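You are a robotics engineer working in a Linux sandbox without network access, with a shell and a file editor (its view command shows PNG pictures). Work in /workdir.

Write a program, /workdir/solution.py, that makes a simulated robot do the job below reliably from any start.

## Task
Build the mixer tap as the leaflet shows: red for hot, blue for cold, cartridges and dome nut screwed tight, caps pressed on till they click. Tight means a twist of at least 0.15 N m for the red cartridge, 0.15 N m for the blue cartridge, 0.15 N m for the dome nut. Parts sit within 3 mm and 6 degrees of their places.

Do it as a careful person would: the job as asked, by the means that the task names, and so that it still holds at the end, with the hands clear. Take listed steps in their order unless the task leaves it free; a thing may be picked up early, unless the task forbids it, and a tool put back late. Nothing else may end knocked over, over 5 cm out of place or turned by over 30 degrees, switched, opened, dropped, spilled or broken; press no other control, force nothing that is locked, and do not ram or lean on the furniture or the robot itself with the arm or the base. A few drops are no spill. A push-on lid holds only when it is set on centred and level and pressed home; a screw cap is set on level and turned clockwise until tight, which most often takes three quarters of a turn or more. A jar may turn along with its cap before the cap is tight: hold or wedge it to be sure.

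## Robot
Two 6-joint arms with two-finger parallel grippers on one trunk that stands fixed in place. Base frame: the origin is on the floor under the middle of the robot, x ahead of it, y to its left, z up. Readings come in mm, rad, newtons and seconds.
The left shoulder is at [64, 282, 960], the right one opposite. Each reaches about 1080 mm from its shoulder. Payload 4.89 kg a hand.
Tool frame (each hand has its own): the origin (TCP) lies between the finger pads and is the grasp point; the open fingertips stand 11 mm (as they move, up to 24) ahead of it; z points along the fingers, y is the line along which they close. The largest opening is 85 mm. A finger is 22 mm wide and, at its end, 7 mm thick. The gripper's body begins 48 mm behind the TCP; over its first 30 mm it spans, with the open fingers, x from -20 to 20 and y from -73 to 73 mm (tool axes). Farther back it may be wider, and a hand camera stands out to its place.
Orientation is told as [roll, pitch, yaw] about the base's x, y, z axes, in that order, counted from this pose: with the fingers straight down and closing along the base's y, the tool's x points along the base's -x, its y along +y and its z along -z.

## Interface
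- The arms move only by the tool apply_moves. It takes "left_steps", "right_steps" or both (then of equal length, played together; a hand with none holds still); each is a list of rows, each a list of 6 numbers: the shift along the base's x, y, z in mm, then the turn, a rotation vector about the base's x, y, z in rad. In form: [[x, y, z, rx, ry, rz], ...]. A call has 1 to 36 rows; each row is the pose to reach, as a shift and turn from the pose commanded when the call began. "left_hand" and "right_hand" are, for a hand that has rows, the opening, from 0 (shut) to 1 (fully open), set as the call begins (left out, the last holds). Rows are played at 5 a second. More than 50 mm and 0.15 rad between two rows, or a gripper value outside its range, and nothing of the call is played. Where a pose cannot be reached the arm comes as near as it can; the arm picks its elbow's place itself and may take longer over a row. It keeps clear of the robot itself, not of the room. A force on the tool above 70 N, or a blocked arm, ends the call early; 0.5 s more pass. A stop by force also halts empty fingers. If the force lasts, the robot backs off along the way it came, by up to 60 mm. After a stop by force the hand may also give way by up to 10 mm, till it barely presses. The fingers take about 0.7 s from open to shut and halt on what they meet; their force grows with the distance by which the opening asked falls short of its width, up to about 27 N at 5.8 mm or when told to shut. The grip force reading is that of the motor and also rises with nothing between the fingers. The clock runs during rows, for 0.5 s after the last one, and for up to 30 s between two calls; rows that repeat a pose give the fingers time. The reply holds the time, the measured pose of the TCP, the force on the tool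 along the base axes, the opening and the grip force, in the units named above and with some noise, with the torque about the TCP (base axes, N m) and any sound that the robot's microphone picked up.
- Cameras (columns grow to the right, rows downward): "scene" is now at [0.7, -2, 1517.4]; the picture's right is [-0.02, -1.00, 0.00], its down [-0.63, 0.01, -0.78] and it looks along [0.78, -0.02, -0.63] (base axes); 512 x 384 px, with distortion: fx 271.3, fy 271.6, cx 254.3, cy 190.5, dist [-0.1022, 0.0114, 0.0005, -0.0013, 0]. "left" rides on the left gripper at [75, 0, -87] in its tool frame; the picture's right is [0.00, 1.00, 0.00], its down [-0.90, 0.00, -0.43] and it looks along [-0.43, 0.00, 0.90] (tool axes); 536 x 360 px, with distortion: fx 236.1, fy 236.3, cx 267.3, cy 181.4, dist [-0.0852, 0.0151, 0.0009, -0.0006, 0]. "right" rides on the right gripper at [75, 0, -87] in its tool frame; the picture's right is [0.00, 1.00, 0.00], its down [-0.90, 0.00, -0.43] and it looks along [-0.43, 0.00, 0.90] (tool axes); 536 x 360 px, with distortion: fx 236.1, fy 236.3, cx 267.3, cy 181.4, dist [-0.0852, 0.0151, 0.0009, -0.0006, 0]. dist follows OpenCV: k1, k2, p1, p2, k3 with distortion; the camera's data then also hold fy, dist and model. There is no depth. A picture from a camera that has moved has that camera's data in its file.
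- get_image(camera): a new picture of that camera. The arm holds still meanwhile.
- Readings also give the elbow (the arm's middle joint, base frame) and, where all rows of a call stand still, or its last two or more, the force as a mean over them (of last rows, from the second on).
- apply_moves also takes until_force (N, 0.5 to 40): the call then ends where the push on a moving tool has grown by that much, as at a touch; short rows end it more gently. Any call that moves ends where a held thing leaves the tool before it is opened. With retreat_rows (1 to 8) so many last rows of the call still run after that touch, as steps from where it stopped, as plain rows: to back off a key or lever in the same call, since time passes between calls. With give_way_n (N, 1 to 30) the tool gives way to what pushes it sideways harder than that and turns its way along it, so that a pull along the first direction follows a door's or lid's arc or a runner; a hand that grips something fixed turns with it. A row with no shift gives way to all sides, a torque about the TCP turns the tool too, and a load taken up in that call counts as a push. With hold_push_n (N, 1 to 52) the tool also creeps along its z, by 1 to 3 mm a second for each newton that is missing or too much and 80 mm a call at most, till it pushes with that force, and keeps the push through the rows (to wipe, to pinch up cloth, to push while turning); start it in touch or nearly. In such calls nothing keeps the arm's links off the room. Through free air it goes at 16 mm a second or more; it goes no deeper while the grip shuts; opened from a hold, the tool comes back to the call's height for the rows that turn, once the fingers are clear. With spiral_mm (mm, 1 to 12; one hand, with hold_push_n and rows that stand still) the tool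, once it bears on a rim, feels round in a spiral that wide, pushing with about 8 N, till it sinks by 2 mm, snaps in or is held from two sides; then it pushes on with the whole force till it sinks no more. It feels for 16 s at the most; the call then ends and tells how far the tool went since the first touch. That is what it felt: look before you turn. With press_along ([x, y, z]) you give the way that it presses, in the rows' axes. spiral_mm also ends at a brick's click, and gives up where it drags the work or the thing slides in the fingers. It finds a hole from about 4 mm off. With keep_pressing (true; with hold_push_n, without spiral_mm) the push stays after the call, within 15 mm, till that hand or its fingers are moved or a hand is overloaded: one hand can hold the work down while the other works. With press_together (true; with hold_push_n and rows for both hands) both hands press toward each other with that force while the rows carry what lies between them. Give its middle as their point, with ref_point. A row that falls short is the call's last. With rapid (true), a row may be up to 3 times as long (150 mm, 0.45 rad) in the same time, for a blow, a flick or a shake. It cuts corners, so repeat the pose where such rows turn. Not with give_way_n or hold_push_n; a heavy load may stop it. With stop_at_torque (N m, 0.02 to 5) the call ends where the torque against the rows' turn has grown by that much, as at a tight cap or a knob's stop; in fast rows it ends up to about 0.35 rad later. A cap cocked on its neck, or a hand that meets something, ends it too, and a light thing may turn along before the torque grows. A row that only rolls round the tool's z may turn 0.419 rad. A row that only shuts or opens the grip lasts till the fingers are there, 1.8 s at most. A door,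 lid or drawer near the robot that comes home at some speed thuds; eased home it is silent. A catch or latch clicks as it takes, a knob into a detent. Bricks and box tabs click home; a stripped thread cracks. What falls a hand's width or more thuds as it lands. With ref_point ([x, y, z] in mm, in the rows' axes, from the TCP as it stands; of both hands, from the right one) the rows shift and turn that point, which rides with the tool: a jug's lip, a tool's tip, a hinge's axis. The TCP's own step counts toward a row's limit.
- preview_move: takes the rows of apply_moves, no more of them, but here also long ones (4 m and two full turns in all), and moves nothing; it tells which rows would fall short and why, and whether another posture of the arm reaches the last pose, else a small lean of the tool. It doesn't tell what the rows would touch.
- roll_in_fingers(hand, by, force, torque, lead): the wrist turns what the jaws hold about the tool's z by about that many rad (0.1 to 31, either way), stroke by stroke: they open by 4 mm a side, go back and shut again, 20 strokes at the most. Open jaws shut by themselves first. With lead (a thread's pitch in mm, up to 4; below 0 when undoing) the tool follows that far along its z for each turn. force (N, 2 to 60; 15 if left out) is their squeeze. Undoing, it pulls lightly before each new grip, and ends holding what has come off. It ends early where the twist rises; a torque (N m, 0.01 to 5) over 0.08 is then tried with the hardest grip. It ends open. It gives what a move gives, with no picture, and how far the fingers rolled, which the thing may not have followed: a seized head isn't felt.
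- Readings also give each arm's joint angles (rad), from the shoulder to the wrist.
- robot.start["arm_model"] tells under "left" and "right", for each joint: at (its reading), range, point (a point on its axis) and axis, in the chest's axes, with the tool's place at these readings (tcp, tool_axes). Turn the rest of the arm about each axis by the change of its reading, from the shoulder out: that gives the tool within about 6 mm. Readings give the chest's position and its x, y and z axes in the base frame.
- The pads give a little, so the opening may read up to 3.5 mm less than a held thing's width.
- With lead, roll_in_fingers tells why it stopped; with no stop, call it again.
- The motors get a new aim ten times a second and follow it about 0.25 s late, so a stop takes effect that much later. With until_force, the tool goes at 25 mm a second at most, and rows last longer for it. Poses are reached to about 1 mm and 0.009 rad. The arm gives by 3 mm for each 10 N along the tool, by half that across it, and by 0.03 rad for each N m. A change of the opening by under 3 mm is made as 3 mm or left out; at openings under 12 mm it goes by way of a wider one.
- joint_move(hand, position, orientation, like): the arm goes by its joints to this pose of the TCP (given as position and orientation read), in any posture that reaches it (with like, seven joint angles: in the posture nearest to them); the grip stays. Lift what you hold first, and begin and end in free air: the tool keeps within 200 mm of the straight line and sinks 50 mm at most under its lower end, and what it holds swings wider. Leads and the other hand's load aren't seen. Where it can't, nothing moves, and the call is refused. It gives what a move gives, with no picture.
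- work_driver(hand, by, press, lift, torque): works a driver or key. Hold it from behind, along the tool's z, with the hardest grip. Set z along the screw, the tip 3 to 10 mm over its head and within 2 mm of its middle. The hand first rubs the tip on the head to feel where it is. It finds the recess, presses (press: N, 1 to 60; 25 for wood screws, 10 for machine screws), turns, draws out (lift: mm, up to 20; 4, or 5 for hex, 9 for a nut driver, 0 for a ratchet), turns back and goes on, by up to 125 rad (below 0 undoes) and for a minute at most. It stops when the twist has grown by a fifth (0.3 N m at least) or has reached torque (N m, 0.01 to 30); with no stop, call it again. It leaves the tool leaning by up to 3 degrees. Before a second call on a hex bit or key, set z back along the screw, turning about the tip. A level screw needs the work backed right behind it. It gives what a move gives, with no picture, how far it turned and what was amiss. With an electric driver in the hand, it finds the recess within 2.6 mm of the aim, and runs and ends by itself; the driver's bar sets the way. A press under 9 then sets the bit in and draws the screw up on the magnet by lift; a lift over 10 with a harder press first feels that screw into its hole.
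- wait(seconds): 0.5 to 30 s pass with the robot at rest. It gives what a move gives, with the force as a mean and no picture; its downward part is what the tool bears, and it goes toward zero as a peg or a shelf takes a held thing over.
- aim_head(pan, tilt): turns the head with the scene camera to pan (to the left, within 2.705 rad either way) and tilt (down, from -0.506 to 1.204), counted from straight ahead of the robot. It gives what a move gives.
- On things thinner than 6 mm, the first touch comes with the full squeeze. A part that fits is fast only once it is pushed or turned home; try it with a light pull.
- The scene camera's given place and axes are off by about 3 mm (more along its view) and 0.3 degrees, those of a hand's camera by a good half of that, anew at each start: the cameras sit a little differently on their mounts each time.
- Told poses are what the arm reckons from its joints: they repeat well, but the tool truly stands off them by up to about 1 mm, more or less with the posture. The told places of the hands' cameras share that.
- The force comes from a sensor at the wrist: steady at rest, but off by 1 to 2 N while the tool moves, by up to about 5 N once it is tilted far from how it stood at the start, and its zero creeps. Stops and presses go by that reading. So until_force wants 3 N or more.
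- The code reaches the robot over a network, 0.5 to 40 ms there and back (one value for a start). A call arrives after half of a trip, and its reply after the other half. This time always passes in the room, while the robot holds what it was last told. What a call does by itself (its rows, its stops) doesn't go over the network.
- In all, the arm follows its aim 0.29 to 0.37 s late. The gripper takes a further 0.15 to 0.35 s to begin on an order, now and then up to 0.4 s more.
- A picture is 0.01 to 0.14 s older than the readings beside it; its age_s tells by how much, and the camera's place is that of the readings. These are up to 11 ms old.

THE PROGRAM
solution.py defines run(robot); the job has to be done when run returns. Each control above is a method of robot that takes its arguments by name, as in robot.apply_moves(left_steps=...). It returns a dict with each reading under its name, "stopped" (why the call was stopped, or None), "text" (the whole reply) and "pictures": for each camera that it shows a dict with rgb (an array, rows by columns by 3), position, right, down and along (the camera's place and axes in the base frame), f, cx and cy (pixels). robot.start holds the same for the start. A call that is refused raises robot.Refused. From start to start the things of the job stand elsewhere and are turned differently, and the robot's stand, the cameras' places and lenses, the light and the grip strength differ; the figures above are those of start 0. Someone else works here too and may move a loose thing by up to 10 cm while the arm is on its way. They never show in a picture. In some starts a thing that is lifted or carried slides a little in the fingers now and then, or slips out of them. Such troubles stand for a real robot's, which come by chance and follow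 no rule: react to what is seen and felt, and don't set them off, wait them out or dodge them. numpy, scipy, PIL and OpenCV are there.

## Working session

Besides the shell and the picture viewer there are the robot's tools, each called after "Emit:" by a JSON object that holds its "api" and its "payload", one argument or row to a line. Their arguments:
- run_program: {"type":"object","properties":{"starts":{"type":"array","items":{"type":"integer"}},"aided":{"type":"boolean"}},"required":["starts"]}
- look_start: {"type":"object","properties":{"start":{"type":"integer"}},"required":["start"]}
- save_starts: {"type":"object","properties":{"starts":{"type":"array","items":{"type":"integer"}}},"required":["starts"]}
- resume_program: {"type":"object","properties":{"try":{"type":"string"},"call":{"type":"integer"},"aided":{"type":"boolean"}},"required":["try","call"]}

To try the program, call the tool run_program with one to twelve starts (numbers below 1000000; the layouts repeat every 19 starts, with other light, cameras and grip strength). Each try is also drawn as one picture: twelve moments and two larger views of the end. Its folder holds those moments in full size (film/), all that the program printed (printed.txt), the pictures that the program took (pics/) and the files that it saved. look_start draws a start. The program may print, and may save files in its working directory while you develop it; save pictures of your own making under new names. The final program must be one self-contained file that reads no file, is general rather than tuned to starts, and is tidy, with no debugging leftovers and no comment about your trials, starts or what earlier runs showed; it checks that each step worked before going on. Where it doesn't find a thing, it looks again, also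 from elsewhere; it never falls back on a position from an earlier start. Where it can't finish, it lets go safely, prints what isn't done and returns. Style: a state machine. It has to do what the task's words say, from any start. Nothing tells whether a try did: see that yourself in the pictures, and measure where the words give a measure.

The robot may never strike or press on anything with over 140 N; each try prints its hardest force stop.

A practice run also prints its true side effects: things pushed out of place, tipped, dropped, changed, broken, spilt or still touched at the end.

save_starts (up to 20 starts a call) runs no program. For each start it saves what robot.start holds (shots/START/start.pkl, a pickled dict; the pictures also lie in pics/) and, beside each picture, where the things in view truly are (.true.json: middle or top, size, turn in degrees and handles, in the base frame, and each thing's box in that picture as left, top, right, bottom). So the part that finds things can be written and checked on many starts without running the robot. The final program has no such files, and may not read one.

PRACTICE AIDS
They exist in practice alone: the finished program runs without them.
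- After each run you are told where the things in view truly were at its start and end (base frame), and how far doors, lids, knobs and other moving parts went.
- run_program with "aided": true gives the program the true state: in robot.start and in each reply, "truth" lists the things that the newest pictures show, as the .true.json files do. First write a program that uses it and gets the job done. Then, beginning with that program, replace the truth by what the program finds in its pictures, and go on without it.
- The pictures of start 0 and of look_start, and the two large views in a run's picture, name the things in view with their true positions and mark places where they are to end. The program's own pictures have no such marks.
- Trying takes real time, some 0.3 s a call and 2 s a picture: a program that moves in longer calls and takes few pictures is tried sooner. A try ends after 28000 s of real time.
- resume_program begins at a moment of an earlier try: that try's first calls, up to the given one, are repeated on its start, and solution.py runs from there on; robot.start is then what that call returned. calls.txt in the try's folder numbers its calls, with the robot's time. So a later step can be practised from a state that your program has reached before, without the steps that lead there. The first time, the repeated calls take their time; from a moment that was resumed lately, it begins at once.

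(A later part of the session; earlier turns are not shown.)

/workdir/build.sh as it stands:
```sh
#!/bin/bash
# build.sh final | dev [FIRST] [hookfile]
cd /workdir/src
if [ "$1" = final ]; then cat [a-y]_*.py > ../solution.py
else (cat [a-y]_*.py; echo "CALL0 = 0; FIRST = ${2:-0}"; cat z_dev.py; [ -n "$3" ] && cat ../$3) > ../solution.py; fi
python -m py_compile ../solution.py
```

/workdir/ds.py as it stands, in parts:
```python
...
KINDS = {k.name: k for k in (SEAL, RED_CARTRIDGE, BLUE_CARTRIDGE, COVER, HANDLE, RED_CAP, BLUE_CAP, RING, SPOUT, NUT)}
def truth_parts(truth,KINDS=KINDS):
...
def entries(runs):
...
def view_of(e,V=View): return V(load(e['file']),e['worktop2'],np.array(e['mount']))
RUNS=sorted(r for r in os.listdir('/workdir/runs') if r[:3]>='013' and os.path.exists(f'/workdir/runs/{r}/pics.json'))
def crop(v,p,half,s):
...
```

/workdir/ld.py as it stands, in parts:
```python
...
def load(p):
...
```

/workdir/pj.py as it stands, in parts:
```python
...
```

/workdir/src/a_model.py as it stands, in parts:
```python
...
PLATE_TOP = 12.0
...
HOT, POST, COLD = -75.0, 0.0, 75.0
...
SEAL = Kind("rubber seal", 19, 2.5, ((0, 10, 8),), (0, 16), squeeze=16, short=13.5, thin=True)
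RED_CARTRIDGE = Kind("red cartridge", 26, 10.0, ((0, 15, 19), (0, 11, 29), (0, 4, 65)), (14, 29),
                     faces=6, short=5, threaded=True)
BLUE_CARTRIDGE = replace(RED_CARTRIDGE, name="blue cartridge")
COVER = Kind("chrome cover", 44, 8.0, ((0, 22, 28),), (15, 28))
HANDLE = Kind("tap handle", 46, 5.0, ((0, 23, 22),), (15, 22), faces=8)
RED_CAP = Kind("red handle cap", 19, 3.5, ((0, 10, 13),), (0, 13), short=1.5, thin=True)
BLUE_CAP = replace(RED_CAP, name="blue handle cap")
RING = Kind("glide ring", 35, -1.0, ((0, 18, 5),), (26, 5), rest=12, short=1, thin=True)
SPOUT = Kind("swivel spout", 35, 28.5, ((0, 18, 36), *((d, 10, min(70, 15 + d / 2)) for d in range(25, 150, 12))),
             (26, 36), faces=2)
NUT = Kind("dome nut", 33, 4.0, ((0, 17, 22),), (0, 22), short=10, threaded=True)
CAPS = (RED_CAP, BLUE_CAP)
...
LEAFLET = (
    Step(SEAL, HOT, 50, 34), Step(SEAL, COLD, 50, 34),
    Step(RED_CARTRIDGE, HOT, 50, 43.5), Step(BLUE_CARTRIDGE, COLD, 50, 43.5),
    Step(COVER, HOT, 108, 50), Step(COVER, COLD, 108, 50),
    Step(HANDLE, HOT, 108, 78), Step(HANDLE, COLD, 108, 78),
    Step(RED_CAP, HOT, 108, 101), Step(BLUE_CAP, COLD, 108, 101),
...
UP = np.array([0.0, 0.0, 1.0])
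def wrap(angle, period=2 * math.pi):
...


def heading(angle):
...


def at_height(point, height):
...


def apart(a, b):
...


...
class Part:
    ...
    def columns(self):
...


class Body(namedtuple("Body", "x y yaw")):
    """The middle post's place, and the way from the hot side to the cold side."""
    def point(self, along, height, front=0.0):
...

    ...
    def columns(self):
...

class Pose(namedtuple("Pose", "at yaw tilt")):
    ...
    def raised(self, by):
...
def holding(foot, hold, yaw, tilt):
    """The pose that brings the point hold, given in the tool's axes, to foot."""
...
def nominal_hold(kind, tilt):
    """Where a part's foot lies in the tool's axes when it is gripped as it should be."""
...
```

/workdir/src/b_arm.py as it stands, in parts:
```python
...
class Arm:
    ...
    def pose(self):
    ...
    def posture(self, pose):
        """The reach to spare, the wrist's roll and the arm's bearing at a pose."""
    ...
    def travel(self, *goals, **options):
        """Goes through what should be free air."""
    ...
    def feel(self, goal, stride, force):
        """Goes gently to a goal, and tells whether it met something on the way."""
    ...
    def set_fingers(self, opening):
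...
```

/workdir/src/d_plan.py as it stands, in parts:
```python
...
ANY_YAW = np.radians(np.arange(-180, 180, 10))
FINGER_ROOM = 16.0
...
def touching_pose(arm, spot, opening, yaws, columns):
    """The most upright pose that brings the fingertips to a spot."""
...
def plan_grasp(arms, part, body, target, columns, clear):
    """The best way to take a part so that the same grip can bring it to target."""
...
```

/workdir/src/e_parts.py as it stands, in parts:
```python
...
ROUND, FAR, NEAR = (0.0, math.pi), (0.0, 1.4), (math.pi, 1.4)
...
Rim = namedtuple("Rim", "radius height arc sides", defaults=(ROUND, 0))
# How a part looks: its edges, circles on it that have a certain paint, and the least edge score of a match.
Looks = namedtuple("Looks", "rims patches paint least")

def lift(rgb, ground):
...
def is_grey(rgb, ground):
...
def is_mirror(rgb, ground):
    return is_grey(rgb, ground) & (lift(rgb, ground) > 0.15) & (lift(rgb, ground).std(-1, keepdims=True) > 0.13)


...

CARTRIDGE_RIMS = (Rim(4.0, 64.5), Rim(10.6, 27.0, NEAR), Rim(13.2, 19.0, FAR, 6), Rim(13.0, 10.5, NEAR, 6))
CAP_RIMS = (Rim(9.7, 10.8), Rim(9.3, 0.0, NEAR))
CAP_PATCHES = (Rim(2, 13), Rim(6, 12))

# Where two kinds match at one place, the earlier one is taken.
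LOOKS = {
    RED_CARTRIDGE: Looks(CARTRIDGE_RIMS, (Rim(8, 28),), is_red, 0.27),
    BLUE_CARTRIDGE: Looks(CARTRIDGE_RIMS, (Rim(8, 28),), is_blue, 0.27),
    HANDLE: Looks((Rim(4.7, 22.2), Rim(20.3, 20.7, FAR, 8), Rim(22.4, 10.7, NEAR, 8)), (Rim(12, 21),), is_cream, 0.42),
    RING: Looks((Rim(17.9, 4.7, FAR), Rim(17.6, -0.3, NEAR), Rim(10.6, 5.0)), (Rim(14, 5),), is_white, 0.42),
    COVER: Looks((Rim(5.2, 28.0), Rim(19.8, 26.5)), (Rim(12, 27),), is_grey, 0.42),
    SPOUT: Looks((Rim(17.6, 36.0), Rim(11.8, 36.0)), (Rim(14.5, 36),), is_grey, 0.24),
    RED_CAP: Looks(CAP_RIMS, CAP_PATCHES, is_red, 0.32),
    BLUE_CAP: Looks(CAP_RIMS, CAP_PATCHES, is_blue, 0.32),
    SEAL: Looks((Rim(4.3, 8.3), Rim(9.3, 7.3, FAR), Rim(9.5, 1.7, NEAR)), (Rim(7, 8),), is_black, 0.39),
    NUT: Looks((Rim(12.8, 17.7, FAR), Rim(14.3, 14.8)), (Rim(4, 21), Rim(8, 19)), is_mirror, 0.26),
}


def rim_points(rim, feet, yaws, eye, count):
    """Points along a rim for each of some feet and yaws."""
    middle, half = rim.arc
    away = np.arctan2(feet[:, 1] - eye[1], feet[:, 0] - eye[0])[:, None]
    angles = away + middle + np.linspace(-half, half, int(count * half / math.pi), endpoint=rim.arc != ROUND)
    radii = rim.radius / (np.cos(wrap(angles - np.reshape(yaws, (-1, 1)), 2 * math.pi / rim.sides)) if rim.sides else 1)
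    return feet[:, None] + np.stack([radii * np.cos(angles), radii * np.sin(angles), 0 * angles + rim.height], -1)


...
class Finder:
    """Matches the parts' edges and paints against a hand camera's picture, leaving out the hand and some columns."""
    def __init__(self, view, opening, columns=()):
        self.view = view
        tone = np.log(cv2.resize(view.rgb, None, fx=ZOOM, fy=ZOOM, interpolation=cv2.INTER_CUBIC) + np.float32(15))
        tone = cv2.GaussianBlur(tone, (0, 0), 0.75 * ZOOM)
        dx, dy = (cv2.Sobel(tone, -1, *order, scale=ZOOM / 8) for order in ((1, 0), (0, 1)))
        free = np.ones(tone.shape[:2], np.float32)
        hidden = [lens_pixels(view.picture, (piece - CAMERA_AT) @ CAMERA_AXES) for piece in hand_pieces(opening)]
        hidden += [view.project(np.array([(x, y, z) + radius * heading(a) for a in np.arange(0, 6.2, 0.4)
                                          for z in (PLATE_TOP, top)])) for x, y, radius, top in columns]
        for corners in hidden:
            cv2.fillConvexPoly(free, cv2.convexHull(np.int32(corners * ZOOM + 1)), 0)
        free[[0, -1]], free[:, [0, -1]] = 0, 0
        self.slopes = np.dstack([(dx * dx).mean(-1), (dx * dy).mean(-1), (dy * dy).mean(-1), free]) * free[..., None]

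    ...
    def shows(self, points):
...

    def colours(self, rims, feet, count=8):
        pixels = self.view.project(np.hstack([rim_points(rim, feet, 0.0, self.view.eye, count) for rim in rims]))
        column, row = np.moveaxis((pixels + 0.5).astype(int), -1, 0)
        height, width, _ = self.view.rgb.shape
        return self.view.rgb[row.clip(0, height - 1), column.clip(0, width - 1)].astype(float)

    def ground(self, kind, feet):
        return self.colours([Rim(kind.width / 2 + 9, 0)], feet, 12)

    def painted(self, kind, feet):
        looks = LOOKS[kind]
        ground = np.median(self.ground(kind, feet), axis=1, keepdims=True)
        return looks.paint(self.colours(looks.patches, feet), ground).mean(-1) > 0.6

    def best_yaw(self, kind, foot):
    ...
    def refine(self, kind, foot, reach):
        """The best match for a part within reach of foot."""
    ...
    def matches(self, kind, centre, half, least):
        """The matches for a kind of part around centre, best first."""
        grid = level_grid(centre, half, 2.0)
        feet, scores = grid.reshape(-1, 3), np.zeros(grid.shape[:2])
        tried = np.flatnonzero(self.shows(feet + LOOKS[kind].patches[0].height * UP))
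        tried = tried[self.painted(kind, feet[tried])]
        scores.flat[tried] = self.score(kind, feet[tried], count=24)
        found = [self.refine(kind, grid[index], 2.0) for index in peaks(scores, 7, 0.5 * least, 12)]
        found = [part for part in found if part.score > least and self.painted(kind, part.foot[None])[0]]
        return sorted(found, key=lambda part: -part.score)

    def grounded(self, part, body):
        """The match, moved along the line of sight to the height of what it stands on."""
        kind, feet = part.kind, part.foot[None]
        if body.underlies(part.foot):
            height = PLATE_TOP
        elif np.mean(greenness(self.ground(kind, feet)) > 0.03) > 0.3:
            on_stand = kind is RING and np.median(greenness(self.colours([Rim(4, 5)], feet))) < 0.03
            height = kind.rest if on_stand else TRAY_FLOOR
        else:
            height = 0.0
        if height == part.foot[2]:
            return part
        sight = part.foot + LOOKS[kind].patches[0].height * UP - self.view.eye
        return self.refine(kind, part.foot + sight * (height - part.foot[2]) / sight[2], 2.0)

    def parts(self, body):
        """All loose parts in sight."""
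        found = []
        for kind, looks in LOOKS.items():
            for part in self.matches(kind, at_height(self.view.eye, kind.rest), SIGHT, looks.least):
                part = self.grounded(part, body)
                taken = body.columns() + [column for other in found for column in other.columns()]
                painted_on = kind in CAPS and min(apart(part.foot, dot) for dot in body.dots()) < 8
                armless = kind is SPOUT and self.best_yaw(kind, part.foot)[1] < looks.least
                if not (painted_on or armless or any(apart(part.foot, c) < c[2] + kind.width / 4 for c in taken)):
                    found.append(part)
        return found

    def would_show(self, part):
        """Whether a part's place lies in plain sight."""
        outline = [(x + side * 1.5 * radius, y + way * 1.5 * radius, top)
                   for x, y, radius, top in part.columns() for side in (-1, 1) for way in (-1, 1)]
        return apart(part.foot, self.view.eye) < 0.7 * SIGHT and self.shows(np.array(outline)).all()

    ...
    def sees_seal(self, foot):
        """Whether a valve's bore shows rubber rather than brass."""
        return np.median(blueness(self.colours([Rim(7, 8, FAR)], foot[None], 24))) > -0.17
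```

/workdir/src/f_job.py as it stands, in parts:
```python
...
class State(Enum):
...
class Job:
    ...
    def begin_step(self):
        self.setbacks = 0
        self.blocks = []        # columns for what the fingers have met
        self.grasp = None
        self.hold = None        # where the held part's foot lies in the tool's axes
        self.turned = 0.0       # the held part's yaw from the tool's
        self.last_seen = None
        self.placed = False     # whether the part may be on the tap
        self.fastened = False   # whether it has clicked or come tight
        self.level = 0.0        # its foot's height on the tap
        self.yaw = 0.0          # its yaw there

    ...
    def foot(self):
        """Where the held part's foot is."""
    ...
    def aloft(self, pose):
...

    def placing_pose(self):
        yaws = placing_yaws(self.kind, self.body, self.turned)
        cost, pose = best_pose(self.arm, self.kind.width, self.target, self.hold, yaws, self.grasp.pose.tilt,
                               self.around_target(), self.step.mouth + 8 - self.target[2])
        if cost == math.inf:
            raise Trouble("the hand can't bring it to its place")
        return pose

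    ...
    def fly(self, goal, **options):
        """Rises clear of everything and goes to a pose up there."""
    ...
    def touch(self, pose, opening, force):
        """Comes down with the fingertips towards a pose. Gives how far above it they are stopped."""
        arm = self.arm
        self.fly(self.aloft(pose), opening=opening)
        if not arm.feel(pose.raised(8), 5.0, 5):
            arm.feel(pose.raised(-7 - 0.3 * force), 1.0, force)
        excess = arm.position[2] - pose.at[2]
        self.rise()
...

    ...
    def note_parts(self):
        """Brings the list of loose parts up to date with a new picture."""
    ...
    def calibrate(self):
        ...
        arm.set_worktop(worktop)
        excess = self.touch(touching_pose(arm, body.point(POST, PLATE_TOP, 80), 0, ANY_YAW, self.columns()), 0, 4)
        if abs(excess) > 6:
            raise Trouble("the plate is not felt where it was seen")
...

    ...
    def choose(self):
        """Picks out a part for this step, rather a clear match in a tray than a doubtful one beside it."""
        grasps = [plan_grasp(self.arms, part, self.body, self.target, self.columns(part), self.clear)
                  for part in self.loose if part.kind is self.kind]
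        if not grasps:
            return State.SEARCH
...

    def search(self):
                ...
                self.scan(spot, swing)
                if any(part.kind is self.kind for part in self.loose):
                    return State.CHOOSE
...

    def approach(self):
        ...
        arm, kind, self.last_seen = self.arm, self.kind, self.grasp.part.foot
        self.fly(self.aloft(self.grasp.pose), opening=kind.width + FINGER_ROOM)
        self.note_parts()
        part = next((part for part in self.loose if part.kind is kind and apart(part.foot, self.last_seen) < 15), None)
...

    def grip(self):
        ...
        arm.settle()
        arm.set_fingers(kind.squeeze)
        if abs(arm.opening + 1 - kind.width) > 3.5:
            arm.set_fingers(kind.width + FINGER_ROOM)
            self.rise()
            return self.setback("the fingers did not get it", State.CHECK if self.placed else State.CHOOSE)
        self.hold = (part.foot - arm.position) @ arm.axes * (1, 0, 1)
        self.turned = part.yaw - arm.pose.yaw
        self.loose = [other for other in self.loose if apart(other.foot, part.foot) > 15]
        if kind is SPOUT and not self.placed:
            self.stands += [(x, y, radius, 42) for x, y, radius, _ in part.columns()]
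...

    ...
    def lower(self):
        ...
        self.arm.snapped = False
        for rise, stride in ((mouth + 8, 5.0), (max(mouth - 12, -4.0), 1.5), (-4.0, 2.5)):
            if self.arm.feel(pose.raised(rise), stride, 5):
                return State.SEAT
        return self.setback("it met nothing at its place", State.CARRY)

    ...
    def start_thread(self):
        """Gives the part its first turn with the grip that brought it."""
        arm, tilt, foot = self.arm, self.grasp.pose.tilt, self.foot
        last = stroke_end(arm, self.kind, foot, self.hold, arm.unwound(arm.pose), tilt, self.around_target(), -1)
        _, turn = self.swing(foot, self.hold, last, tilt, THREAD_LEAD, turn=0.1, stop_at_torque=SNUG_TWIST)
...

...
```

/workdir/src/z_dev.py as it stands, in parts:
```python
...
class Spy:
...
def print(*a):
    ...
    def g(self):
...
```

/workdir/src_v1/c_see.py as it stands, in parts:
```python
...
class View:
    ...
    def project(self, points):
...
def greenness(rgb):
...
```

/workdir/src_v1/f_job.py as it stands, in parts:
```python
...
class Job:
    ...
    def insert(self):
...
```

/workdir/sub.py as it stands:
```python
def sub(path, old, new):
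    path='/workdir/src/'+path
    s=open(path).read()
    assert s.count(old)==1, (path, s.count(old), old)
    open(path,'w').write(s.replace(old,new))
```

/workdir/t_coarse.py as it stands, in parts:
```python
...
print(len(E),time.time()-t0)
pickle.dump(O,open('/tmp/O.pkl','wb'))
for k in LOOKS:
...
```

```bash
cd /workdir && cat > /tmp/v.py <<'E'
import sys; sys.path.insert(0,'/workdir')
from ds import *
exec(src('e'))
out=[]
for run,i,kind in (('015_start1',31,BLUE_CARTRIDGE),('015_start1',30,BLUE_CARTRIDGE),('015_start15',29,BLUE_CARTRIDGE),('015_start15',28,BLUE_CARTRIDGE),('015_start7',72,NUT),('015_start7',73,NUT),('015_start15',73,NUT),('015_start15',75,NUT)):
    e=[e for e in entries([run]) if e['i']==i][0]; v=view_of(e); f=Finder(v,e['w'])
    t=min([t for t in truth_parts(e['truth']) if t.kind is kind],key=lambda t:apart(t.foot,e['at']))
    s=3.0 if e['at'][2]<120 else 4.5
    im,M=crop(v,t.foot+UP*(25 if kind.faces else 12),125,s)
    p=f.refine(kind,t.foot,2)
    for rim in LOOKS[kind].rims:
        for u in v.project(rim_points(rim,p.foot[None],t.yaw,v.eye,36))[0]:
            cv2.circle(im,tuple(np.int32(M@np.r_[u,1])),1,(255,0,255),-1)
    print(run,i,e['state'],round(p.score,2),(p.foot-t.foot).round(1),round(math.degrees(wrap(p.yaw-t.yaw,math.pi/3))),f.painted(kind,p.foot[None]))
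    out.append(im)
cv2.imwrite('/tmp/m.png',np.vstack([np.hstack(out[:4]),np.hstack(out[4:])])[...,::-1])
E
python /tmp/v.py
```

```text
015_start1 31 approach 0.23 [0.8 0.4 0. ] 1 [ True]
015_start1 30 approach 0.27 [1.  0.4 0. ] 4 [ True]
015_start15 29 approach 0.26 [-0.8 -2.   0. ] 28 [ True]
015_start15 28 approach 0.38 [-0.8 -2.2  0. ] -1 [ True]
015_start7 72 approach 0.33 [1.4 2.4 0. ] 0 [ True]
015_start7 73 approach 0.36 [-1.6  0.4  0. ] 0 [False]
015_start15 73 search 0.33 [-1.  3.  0.] 1 [ True]
015_start15 75 approach 0.4 [0.4 2.  0. ] 1 [ True]
```

View /tmp/m.png

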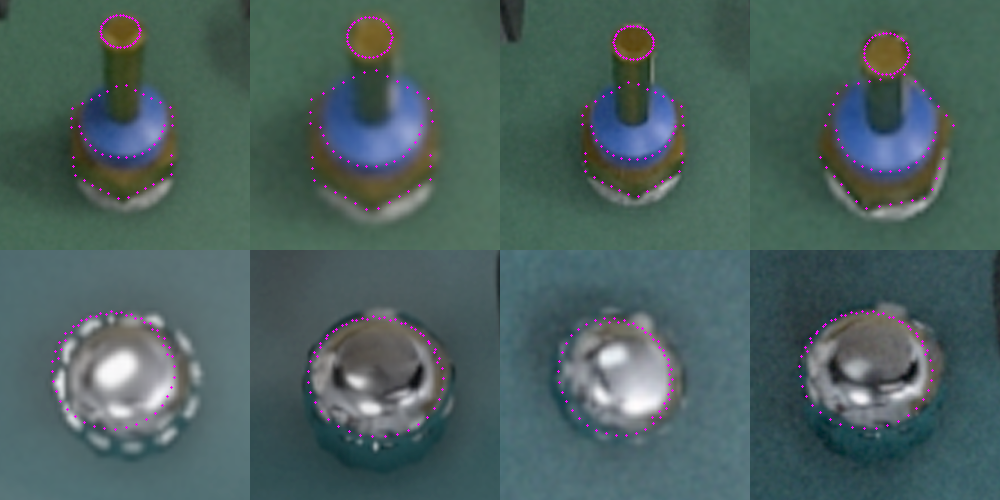

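```bash
cd /workdir && cat > t_parts.py <<'E'
from ds import *
exec(src('e'))
from multiprocessing import Pool
cv2.setNumThreads(1)
E=[e for e in entries([r for r in RUNS if not sys.argv[1:] or r[:3] in sys.argv[1:]]) if e['at'][2]>150 and e['hold'] is None and e['truth']]
E=[e for e in E if e['state'] in('survey','search') and e['at'][2]>190][::2]+[e for e in E if e['state'] in('pick','approach')][1::2]
def tap(e):
    b=Body(*e['body']); 
    return b.columns()+[c for s in LEAFLET[:e['done']] for c in Part(s.kind,b.point(s.place,s.seat),b.front).columns()]
def one(e):
    v=view_of(e); f=Finder(v,e['w'],tap(e)); T=truth_parts(e['truth']); out=[]
    C=f.parts(Body(*e['body']))
    for p in C:
        near=[t for t in T if np.linalg.norm(t.foot-p.foot)<5 and t.kind is p.kind]
        other=[t['name'] for t in e['truth'] if apart(t['centre'],p.foot)<(25 if t['name'] in KINDS else 0.5*max(t.get('size',[20,20])[:2]))]
        out.append((p.kind.name,bool(near),p.score,e['run'],e['i'],p.foot.round(),other[:2]))
    for t in T:
        if t.foot[2]<20 and t.tilt<10 and f.would_show(t) and all(np.linalg.norm(t.foot-p.foot)>=5 or p.kind is not t.kind for p in C):
            out.append((t.kind.name,'miss',f.refine(t.kind,t.foot,2).score,e['run'],e['i'],t.foot.round(),bool(f.painted(t.kind,t.foot[None])[0])))
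    return out
t0=time.time()
with Pool(2) as P: O=sum(P.map(one,E),[])
print(len(E),time.time()-t0)
pickle.dump(O,open('/tmp/O.pkl','wb'))
for k in LOOKS:
    t=sorted(o[2] for o in O if o[0]==k.name and o[1] is True); F=sorted([o for o in O if o[0]==k.name and o[1] is False],key=lambda o:-o[2]); M=[o for o in O if o[0]==k.name and o[1]=='miss']
    print(k.name,'true',len(t),np.round(np.percentile(t,[0,10,50]),2),'false',len(F),'miss',len(M))
    for o in F[:3]+M[:2]: print('    ',o[1],round(o[2],2),*o[3:])
E
python t_parts.py; cat > /tmp/v.py <<'E'
import sys; sys.path.insert(0,'/workdir')
from ds import *
exec(src('e'))
O=pickle.load(open('/tmp/O.pkl','rb'))
F=sorted([o for o in O if o[0]=='dome nut' and o[1] is False],key=lambda o:-o[2])[:24]
EE={r:{e['i']:e for e in entries([r])} for r in set(o[3] for o in F)}
out=[]
for o in F:
    v=view_of(EE[o[3]][o[4]]); im,M=crop(v,o[5]+12*UP,62,2.5); cv2.putText(im,f'{o[2]:.2f}',(2,12),0,0.45,(255,255,0)); out.append(im)
while len(out)%8: out.append(0*out[0])
cv2.imwrite('/tmp/m.png',np.vstack([np.hstack(out[i:i+8]) for i in range(0,len(out),8)])[...,::-1])
E
python /tmp/v.py
```

```text
88 82.77068424224854
red cartridge true 16 [0.35 0.36 0.41] false 0 miss 0
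blue cartridge true 17 [0.31 0.37 0.4 ] false 0 miss 2
     miss 0.26 013_start0 30 [745. 190.   4.] True
     miss 0.27 015_start1 30 [695. 240.   4.] True
tap handle true 71 [0.52 0.56 0.64] false 0 miss 0
glide ring true 75 [0.52 0.57 0.63] false 0 miss 1
     miss 0.5 013_start5 12 [ 727. -262.   12.] True
chrome cover true 58 [0.56 0.61 0.66] false 0 miss 0
swivel spout true 22 [0.26 0.29 0.39] false 0 miss 0
red handle cap true 31 [0.41 0.46 0.54] false 0 miss 0
blue handle cap true 34 [0.38 0.42 0.47] false 1 miss 0
     False 0.33 015_start1 51 [ 679. -306.    4.] ['blue handle cap', 'teal tray']
rubber seal true 42 [0.41 0.43 0.49] false 1 miss 0
     False 0.41 015_start1 49 [660. 436.   0.] ['kitchen scale']
dome nut true 39 [0.27 0.34 0.43] false 48 miss 1
     False 0.52 015_start7 62 [ 688. -356.    4.] ['teal tray']
     False 0.5 013_start14 12 [ 787. -209.    4.] ['glide ring', 'teal tray']
     False 0.48 013_start5 12 [ 725. -259.    4.] ['glide ring', 'teal tray']
     miss 0.23 015_start15 63 [ 730. -366.    4.] True
```

View /tmp/m.png

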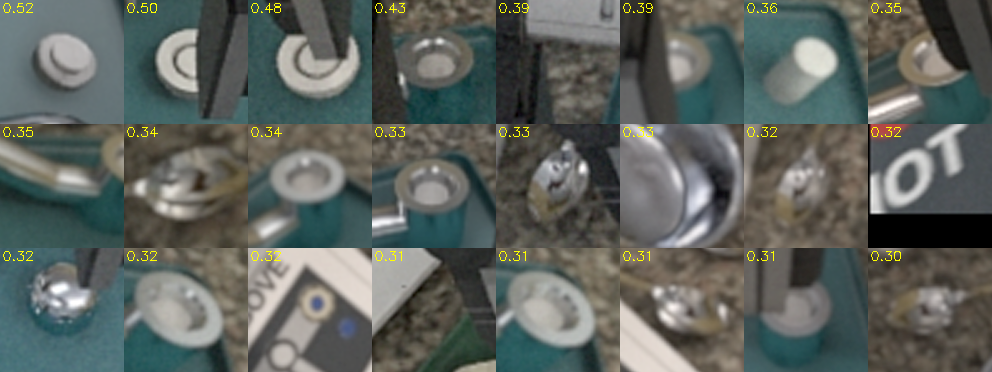

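```bash
cd /workdir && cat > /tmp/v.py <<'E'
import sys; sys.path.insert(0,'/workdir')
from ds import *
exec(src('e'))
O=pickle.load(open('/tmp/O.pkl','rb'))
EE={r:{e['i']:e for e in entries([r])} for r in RUNS}
def feats(f,foot):
    feet=foot[None]; g=np.median(f.ground(NUT,feet),axis=1,keepdims=True)
    c=f.colours([Rim(3,21.5),Rim(6,20.5),Rim(9,18.5)],feet,12); L=lift(c,g)[0]
    skirt=f.colours([Rim(16,6,NEAR)],feet,24)
    G=f.ground(NUT,feet)
    return np.round([is_grey(c,g).mean(),np.median(L),L.max(),np.subtract(*np.percentile(L,[75,25])),np.subtract(*np.percentile(L,[90,10])),np.median(lift(skirt,g)),np.median(greenness(skirt)-greenness(g)), np.log(g.sum()/np.percentile(f.view.rgb.sum(-1),30))],2)
T=[];F=[]
for o in O:
    if o[0]=='dome nut' or (o[0]=='rubber seal' and o[1] is False):
        e=EE[o[3]][o[4]]; f=Finder(view_of(e),e['w']); x=feats(f,o[5])
        (F if o[1] is False else T).append((o[2],x,o[5][2],o[0][:4],f.would_show(Part(NUT,o[5]))))
H=[]
for r in RUNS:
    for e in EE[r].values():
        if e['state'] in('pick','approach') and e['done']==13 and e['at'][2]<120 and e['hold'] is None:
            t=[t for t in truth_parts(e['truth']) if t.kind is NUT][0]; f=Finder(view_of(e),e['w']); p=f.refine(NUT,t.foot,3); H.append(feats(f,p.foot)); print('hover',round(p.score,2),(p.foot-t.foot).round(1)[:2],H[-1])
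print('grey medL maxL iqr p80 skirtL skirtG ground')
print(np.percentile([t[1] for t in T],[0,5,50,95,100],axis=0).round(2))
for t in sorted(F,key=lambda t:-t[0]):
    if t[4]: print(round(t[0],2),t[1],t[2],t[3])
E
python /tmp/v.py
```

```text
hover 0.46 [-0.6  2.2] [ 0.97  0.4   1.23  0.22  0.89 -0.3   0.07  0.09]
hover 0.41 [ 2.6 -1.4] [ 0.97  0.51  1.07  0.13  0.39 -0.05  0.05 -0.03]
hover 0.43 [-0.6 -0.2] [ 1.    0.39  1.43  0.29  0.66 -0.22  0.06  0.06]
hover 0.4 [ 0.6 -0.8] [ 1.    0.31  1.44  0.08  0.6  -0.3   0.08  0.08]
hover 0.4 [0.4 2. ] [ 1.    0.5   1.58  0.19  0.64 -0.24  0.1   0.02]
hover 0.36 [-1.6  0.4] [ 1.    0.15  1.32  0.25  0.54 -0.46  0.12  0.21]
hover 0.35 [-1.8  0.4] [ 1.    0.33  1.47  0.37  1.03 -0.48  0.16  0.14]
grey medL maxL iqr p80 skirtL skirtG ground
[[ 0.89  0.37  0.97  0.14  0.44 -0.77 -0.04  0.02]
 [ 0.97  0.38  1.09  0.21  0.52 -0.6  -0.02  0.05]
 [ 1.    0.64  1.25  0.4   0.72 -0.36  0.06  0.31]
 [ 1.    0.85  1.38  0.61  1.01 -0.2   0.11  0.58]
 [ 1.    0.94  1.49  0.66  1.12 -0.07  0.12  0.76]]
0.48 [ 1.    0.74  1.12  0.81  0.85  0.23 -0.08  0.08] 4.0 dome
0.34 [ 0.97  0.72  1.39  0.44  0.91 -0.18 -0.02  0.17] 0.0 dome
0.26 [ 0.89  0.28  0.5   0.35  0.51  0.05 -0.02 -0.16] 0.0 dome
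```

```bash
cd /workdir && python - <<'E'
from sub import sub
E='e_parts.py'
sub(E,'''# How a part looks: its edges, circles on it that have a certain paint, and the least edge score of a match.
Looks = namedtuple("Looks", "rims patches paint least")''','''# How a part looks: its edges, circles on it with a test of their colour, and the least edge score of a match.
Looks = namedtuple("Looks", "rims paints least")''')
sub(E,'''(lift(rgb, ground) > 0.15) & (lift(rgb, ground).std(-1, keepdims=True) > 0.13)
''','''(lift(rgb, ground) > -0.1) & (np.ptp(lift(rgb, ground), axis=-1)[:, None] > 0.3)


def is_shaded(rgb, ground):
    return lift(rgb, ground) < 0.1
''')
s=open('src/e_parts.py').read()
i=s.index('CARTRIDGE_RIMS ='); j=s.index('def rim_points')
s=s[:i]+'''CARTRIDGE_RIMS = (Rim(4.0, 64.5), Rim(10.6, 27.0, NEAR), Rim(13.2, 19.0, FAR, 6), Rim(13.0, 10.5, NEAR, 6))
HANDLE_RIMS = (Rim(4.7, 22.2), Rim(20.3, 20.7, FAR, 8), Rim(22.4, 10.7, NEAR, 8))
CAP_RIMS = (Rim(9.7, 10.8), Rim(9.3, 0.0, NEAR))

# Where two kinds match at one place, the earlier one is taken.
LOOKS = {
    RED_CARTRIDGE: Looks(CARTRIDGE_RIMS, {Rim(8, 28): is_red}, 0.23),
    BLUE_CARTRIDGE: Looks(CARTRIDGE_RIMS, {Rim(8, 28): is_blue}, 0.23),
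    HANDLE: Looks(HANDLE_RIMS, {Rim(12, 21): is_cream}, 0.42),
    RING: Looks((Rim(17.9, 4.7, FAR), Rim(17.6, -0.3, NEAR), Rim(10.6, 5.0)), {Rim(14, 5): is_white}, 0.42),
    COVER: Looks((Rim(5.2, 28.0), Rim(19.8, 26.5)), {Rim(12, 27): is_grey}, 0.42),
    SPOUT: Looks((Rim(17.6, 36.0), Rim(11.8, 36.0)), {Rim(14.5, 36): is_grey}, 0.24),
    RED_CAP: Looks(CAP_RIMS, {Rim(5, 12): is_red}, 0.32),
    BLUE_CAP: Looks(CAP_RIMS, {Rim(5, 12): is_blue}, 0.32),
    SEAL: Looks((Rim(4.3, 8.3), Rim(9.3, 7.3, FAR), Rim(9.5, 1.7, NEAR)), {Rim(7, 8): is_black}, 0.36),
    NUT: Looks((Rim(12.8, 17.7, FAR), Rim(14.3, 14.8)), {Rim(7, 20): is_mirror, Rim(16, 6, NEAR): is_shaded}, 0.24),
}


'''+s[j:]
open('src/e_parts.py','w').write(s)
sub(E,'''    def colours(self, rims, feet, count=8):
        pixels = self.view.project(np.hstack([rim_points(rim, feet, 0.0, self.view.eye, count) for rim in rims]))
''','''    def colours(self, rim, feet):
        pixels = self.view.project(rim_points(rim, feet, 0.0, self.view.eye, round(12 * math.pi / rim.arc[1])))
''')
sub(E,"self.colours([Rim(kind.width / 2 + 9, 0)], feet, 12)","self.colours(Rim(kind.width / 2 + 9, 0), feet)")
sub(E,'''        looks = LOOKS[kind]
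        ground = np.median(self.ground(kind, feet), axis=1, keepdims=True)
        return looks.paint(self.colours(looks.patches, feet), ground).mean(-1) > 0.6
''','''        """Whether a part at each of some feet would have its colours, and no white appliance under it."""
        ground = np.median(self.ground(kind, feet), axis=1, keepdims=True)
        shares = [test(self.colours(rim, feet), ground).mean(-1) for rim, test in LOOKS[kind].paints.items()]
        return (np.min(shares, axis=0) > 0.6) & ~(is_grey(ground, None) & (ground.sum(-1) > self.bright))[:, 0]
''')
sub(E,'''        self.view = view
''','''        self.view = view
        self.bright = 1.9 * np.percentile(view.rgb.sum(-1), 35)
''')
sub(E,"self.shows(feet + LOOKS[kind].patches[0].height * UP)","self.shows(feet + face_height(kind) * UP)")
sub(E,"part.foot + LOOKS[kind].patches[0].height * UP","part.foot + face_height(kind) * UP")
sub(E,"self.colours([Rim(4, 5)], feet)","self.colours(Rim(4, 5), feet)")
sub(E,"self.colours([Rim(7, 8, FAR)], foot[None], 24)","self.colours(Rim(7, 8, FAR), foot[None])")
sub(E,'''def rim_points(''','''def face_height(kind):
    return next(iter(LOOKS[kind].paints)).height


def rim_points(''')
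sub(E,'''                    found.append(part)
''','''                    found.append(part if self.would_show(part) else replace(part, score=part.score / 2))
''')
F='f_job.py'
sub(F,'''        for rise, stride in ((mouth + 8, 5.0), (max(mouth - 12, -4.0), 1.5), (-4.0, 2.5)):
            if self.arm.feel(pose.raised(rise), stride, 5):
                return State.SEAT
''','''        if self.arm.feel(pose.raised(mouth + 10), 5.0, 5) or self.arm.feel(pose.raised(-7), 1.5, 5):
            return State.SEAT
''')
sub(F,'''        arm, tilt, foot = self.arm, self.grasp.pose.tilt, self.foot
''','''        arm, tilt, foot = self.arm, self.grasp.pose.tilt, at_height(self.target, self.foot[2])
        self.hold = (foot - arm.position) @ arm.axes * (1, 0, 1)
''')
sub(F,'''        arm.set_fingers(kind.squeeze)
        if abs(''','''        arm.set_fingers(kind.squeeze)
        if kind.faces > 2 and 0 < arm.opening - kind.width - 2 < 4:
            # The fingers stand on two corners.
            turn = -math.copysign(math.pi / kind.faces, arm.posture(pose)[1])
            part.yaw, pose = part.yaw + turn, holding(part.foot, nominal_hold(kind, pose.tilt), pose.yaw + turn, pose.tilt)
            arm.set_fingers(kind.width + FINGER_ROOM)
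            arm.travel(pose)
            arm.set_fingers(kind.squeeze)
        if abs(''')
sub(F,'''        self.blocks = []        # columns for what the fingers have met
''','''        self.blocks = []        # columns for what the fingers have met
        self.tried = []         # where the hand has gone for the part
''')
sub(F,'''    def placing_pose(self):''','''    def candidates(self):
        return [part for part in self.loose
                if part.kind is self.kind and sum(apart(part.foot, spot) < 10 for spot in self.tried) < 3]

    def placing_pose(self):''')
sub(F,'''        grasps = [plan_grasp(self.arms, part, self.body, self.target, self.columns(part), self.clear)
                  for part in self.loose if part.kind is self.kind]
''','''        grasps = [plan_grasp(self.arms, part, self.body, self.target, self.columns(part), self.clear)
                  for part in self.candidates()]
''')
sub(F,"if any(part.kind is self.kind for part in self.loose):","if self.candidates():")
sub(F,'''        self.fly(self.aloft(self.grasp.pose), opening=kind.width + FINGER_ROOM)
        self.note_parts()''','''        self.tried.append(self.last_seen)
        self.fly(self.aloft(self.grasp.pose), opening=kind.width + FINGER_ROOM)
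        self.note_parts()''')
sub(F,'''        excess = self.touch(touching_pose(arm, body.point(POST, PLATE_TOP, 80), 0, ANY_YAW, self.columns()), 0, 4)
        if abs(excess) > 6:''','''        excess = self.touch(touching_pose(arm, body.point(POST, PLATE_TOP, 80), 0, ANY_YAW, self.columns()), 0, 4)
        if abs(excess) > 8:''')
sub(F,'''        if not arm.feel(pose.raised(8), 5.0, 5):
            arm.feel(pose.raised(-7 - 0.3 * force), 1.0, force)''','''        if not arm.feel(pose.raised(10), 5.0, 5):
            arm.feel(pose.raised(-9 - 0.3 * force), 1.0, force)''')
E
python t_parts.py; ./build.sh dev
```

```text
88 84.8705461025238
red cartridge true 16 [0.35 0.36 0.41] false 0 miss 0
blue cartridge true 19 [0.16 0.26 0.39] false 0 miss 0
tap handle true 71 [0.26 0.28 0.63] false 0 miss 0
glide ring true 74 [0.26 0.29 0.61] false 0 miss 1
     miss 0.5 013_start5 12 [ 727. -262.   12.] True
chrome cover true 58 [0.28 0.32 0.65] false 0 miss 0
swivel spout true 22 [0.13 0.14 0.21] false 0 miss 0
red handle cap true 31 [0.21 0.28 0.46] false 0 miss 0
blue handle cap true 34 [0.24 0.26 0.45] false 1 miss 0
     False 0.16 015_start1 51 [ 679. -306.    4.] ['blue handle cap', 'teal tray']
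rubber seal true 42 [0.27 0.43 0.49] false 0 miss 0
dome nut true 41 [0.13 0.21 0.34] false 107 miss 0
     False 0.34 013_start0 79 [ 958. -375.    0.] ['teaspoon']
     False 0.3 015_start7 72 [ 749. -515.    4.] ['teal tray']
     False 0.27 015_start15 46 [834. 130.   4.] ['mixer tap leaflet']
```

```bash
cd /workdir && python - <<'E'
from sub import sub
E='e_parts.py'
sub(E,'''                if not (painted_on or armless or any(apart(part.foot, c) < c[2] + kind.width / 4 for c in taken)):
                    found.append(part if self.would_show(part) else replace(part, score=part.score / 2))
''','''                occupied = any(apart(part.foot, column) < column[2] + kind.width / 4 for column in taken)
                part.score -= 0.0 if self.would_show(part) else 0.1
                if part.score > looks.least and not (painted_on or armless or occupied):
                    found.append(part)
''')
sub(E,'''        outline = [(x + side * 1.5 * radius, y + way * 1.5 * radius, top)
                   for x, y, radius, top in part.columns() for side in (-1, 1) for way in (-1, 1)]
''','''        outline = [part.foot + 0.8 * part.kind.width * heading(a) + height * UP
                   for a in np.arange(0, 6.2, 0.5) for height in (0, face_height(part.kind))]
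''')
sub(E,"(lift(rgb, ground) > -0.1)","(lift(rgb, ground) > 0.0)")
E
python t_parts.py; ./build.sh dev
```

```text
88 88.01873183250427
red cartridge true 16 [0.35 0.36 0.41] false 0 miss 0
blue cartridge true 19 [0.25 0.3  0.39] false 0 miss 0
tap handle true 71 [0.42 0.46 0.63] false 0 miss 0
glide ring true 74 [0.42 0.47 0.61] false 0 miss 0
chrome cover true 58 [0.46 0.54 0.65] false 0 miss 0
swivel spout true 18 [0.25 0.28 0.37] false 0 miss 0
red handle cap true 30 [0.42 0.45 0.5 ] false 0 miss 0
blue handle cap true 34 [0.37 0.39 0.46] false 0 miss 0
rubber seal true 42 [0.41 0.43 0.49] false 0 miss 0
dome nut true 39 [0.24 0.3  0.36] false 12 miss 0
     False 0.4 013_start14 12 [ 787. -209.    4.] ['glide ring', 'teal tray']
     False 0.39 013_start4 75 [ 795. -500.    4.] ['teal tray']
     False 0.36 015_start7 62 [ 681. -423.    4.] ['glide ring', 'teal tray']
```

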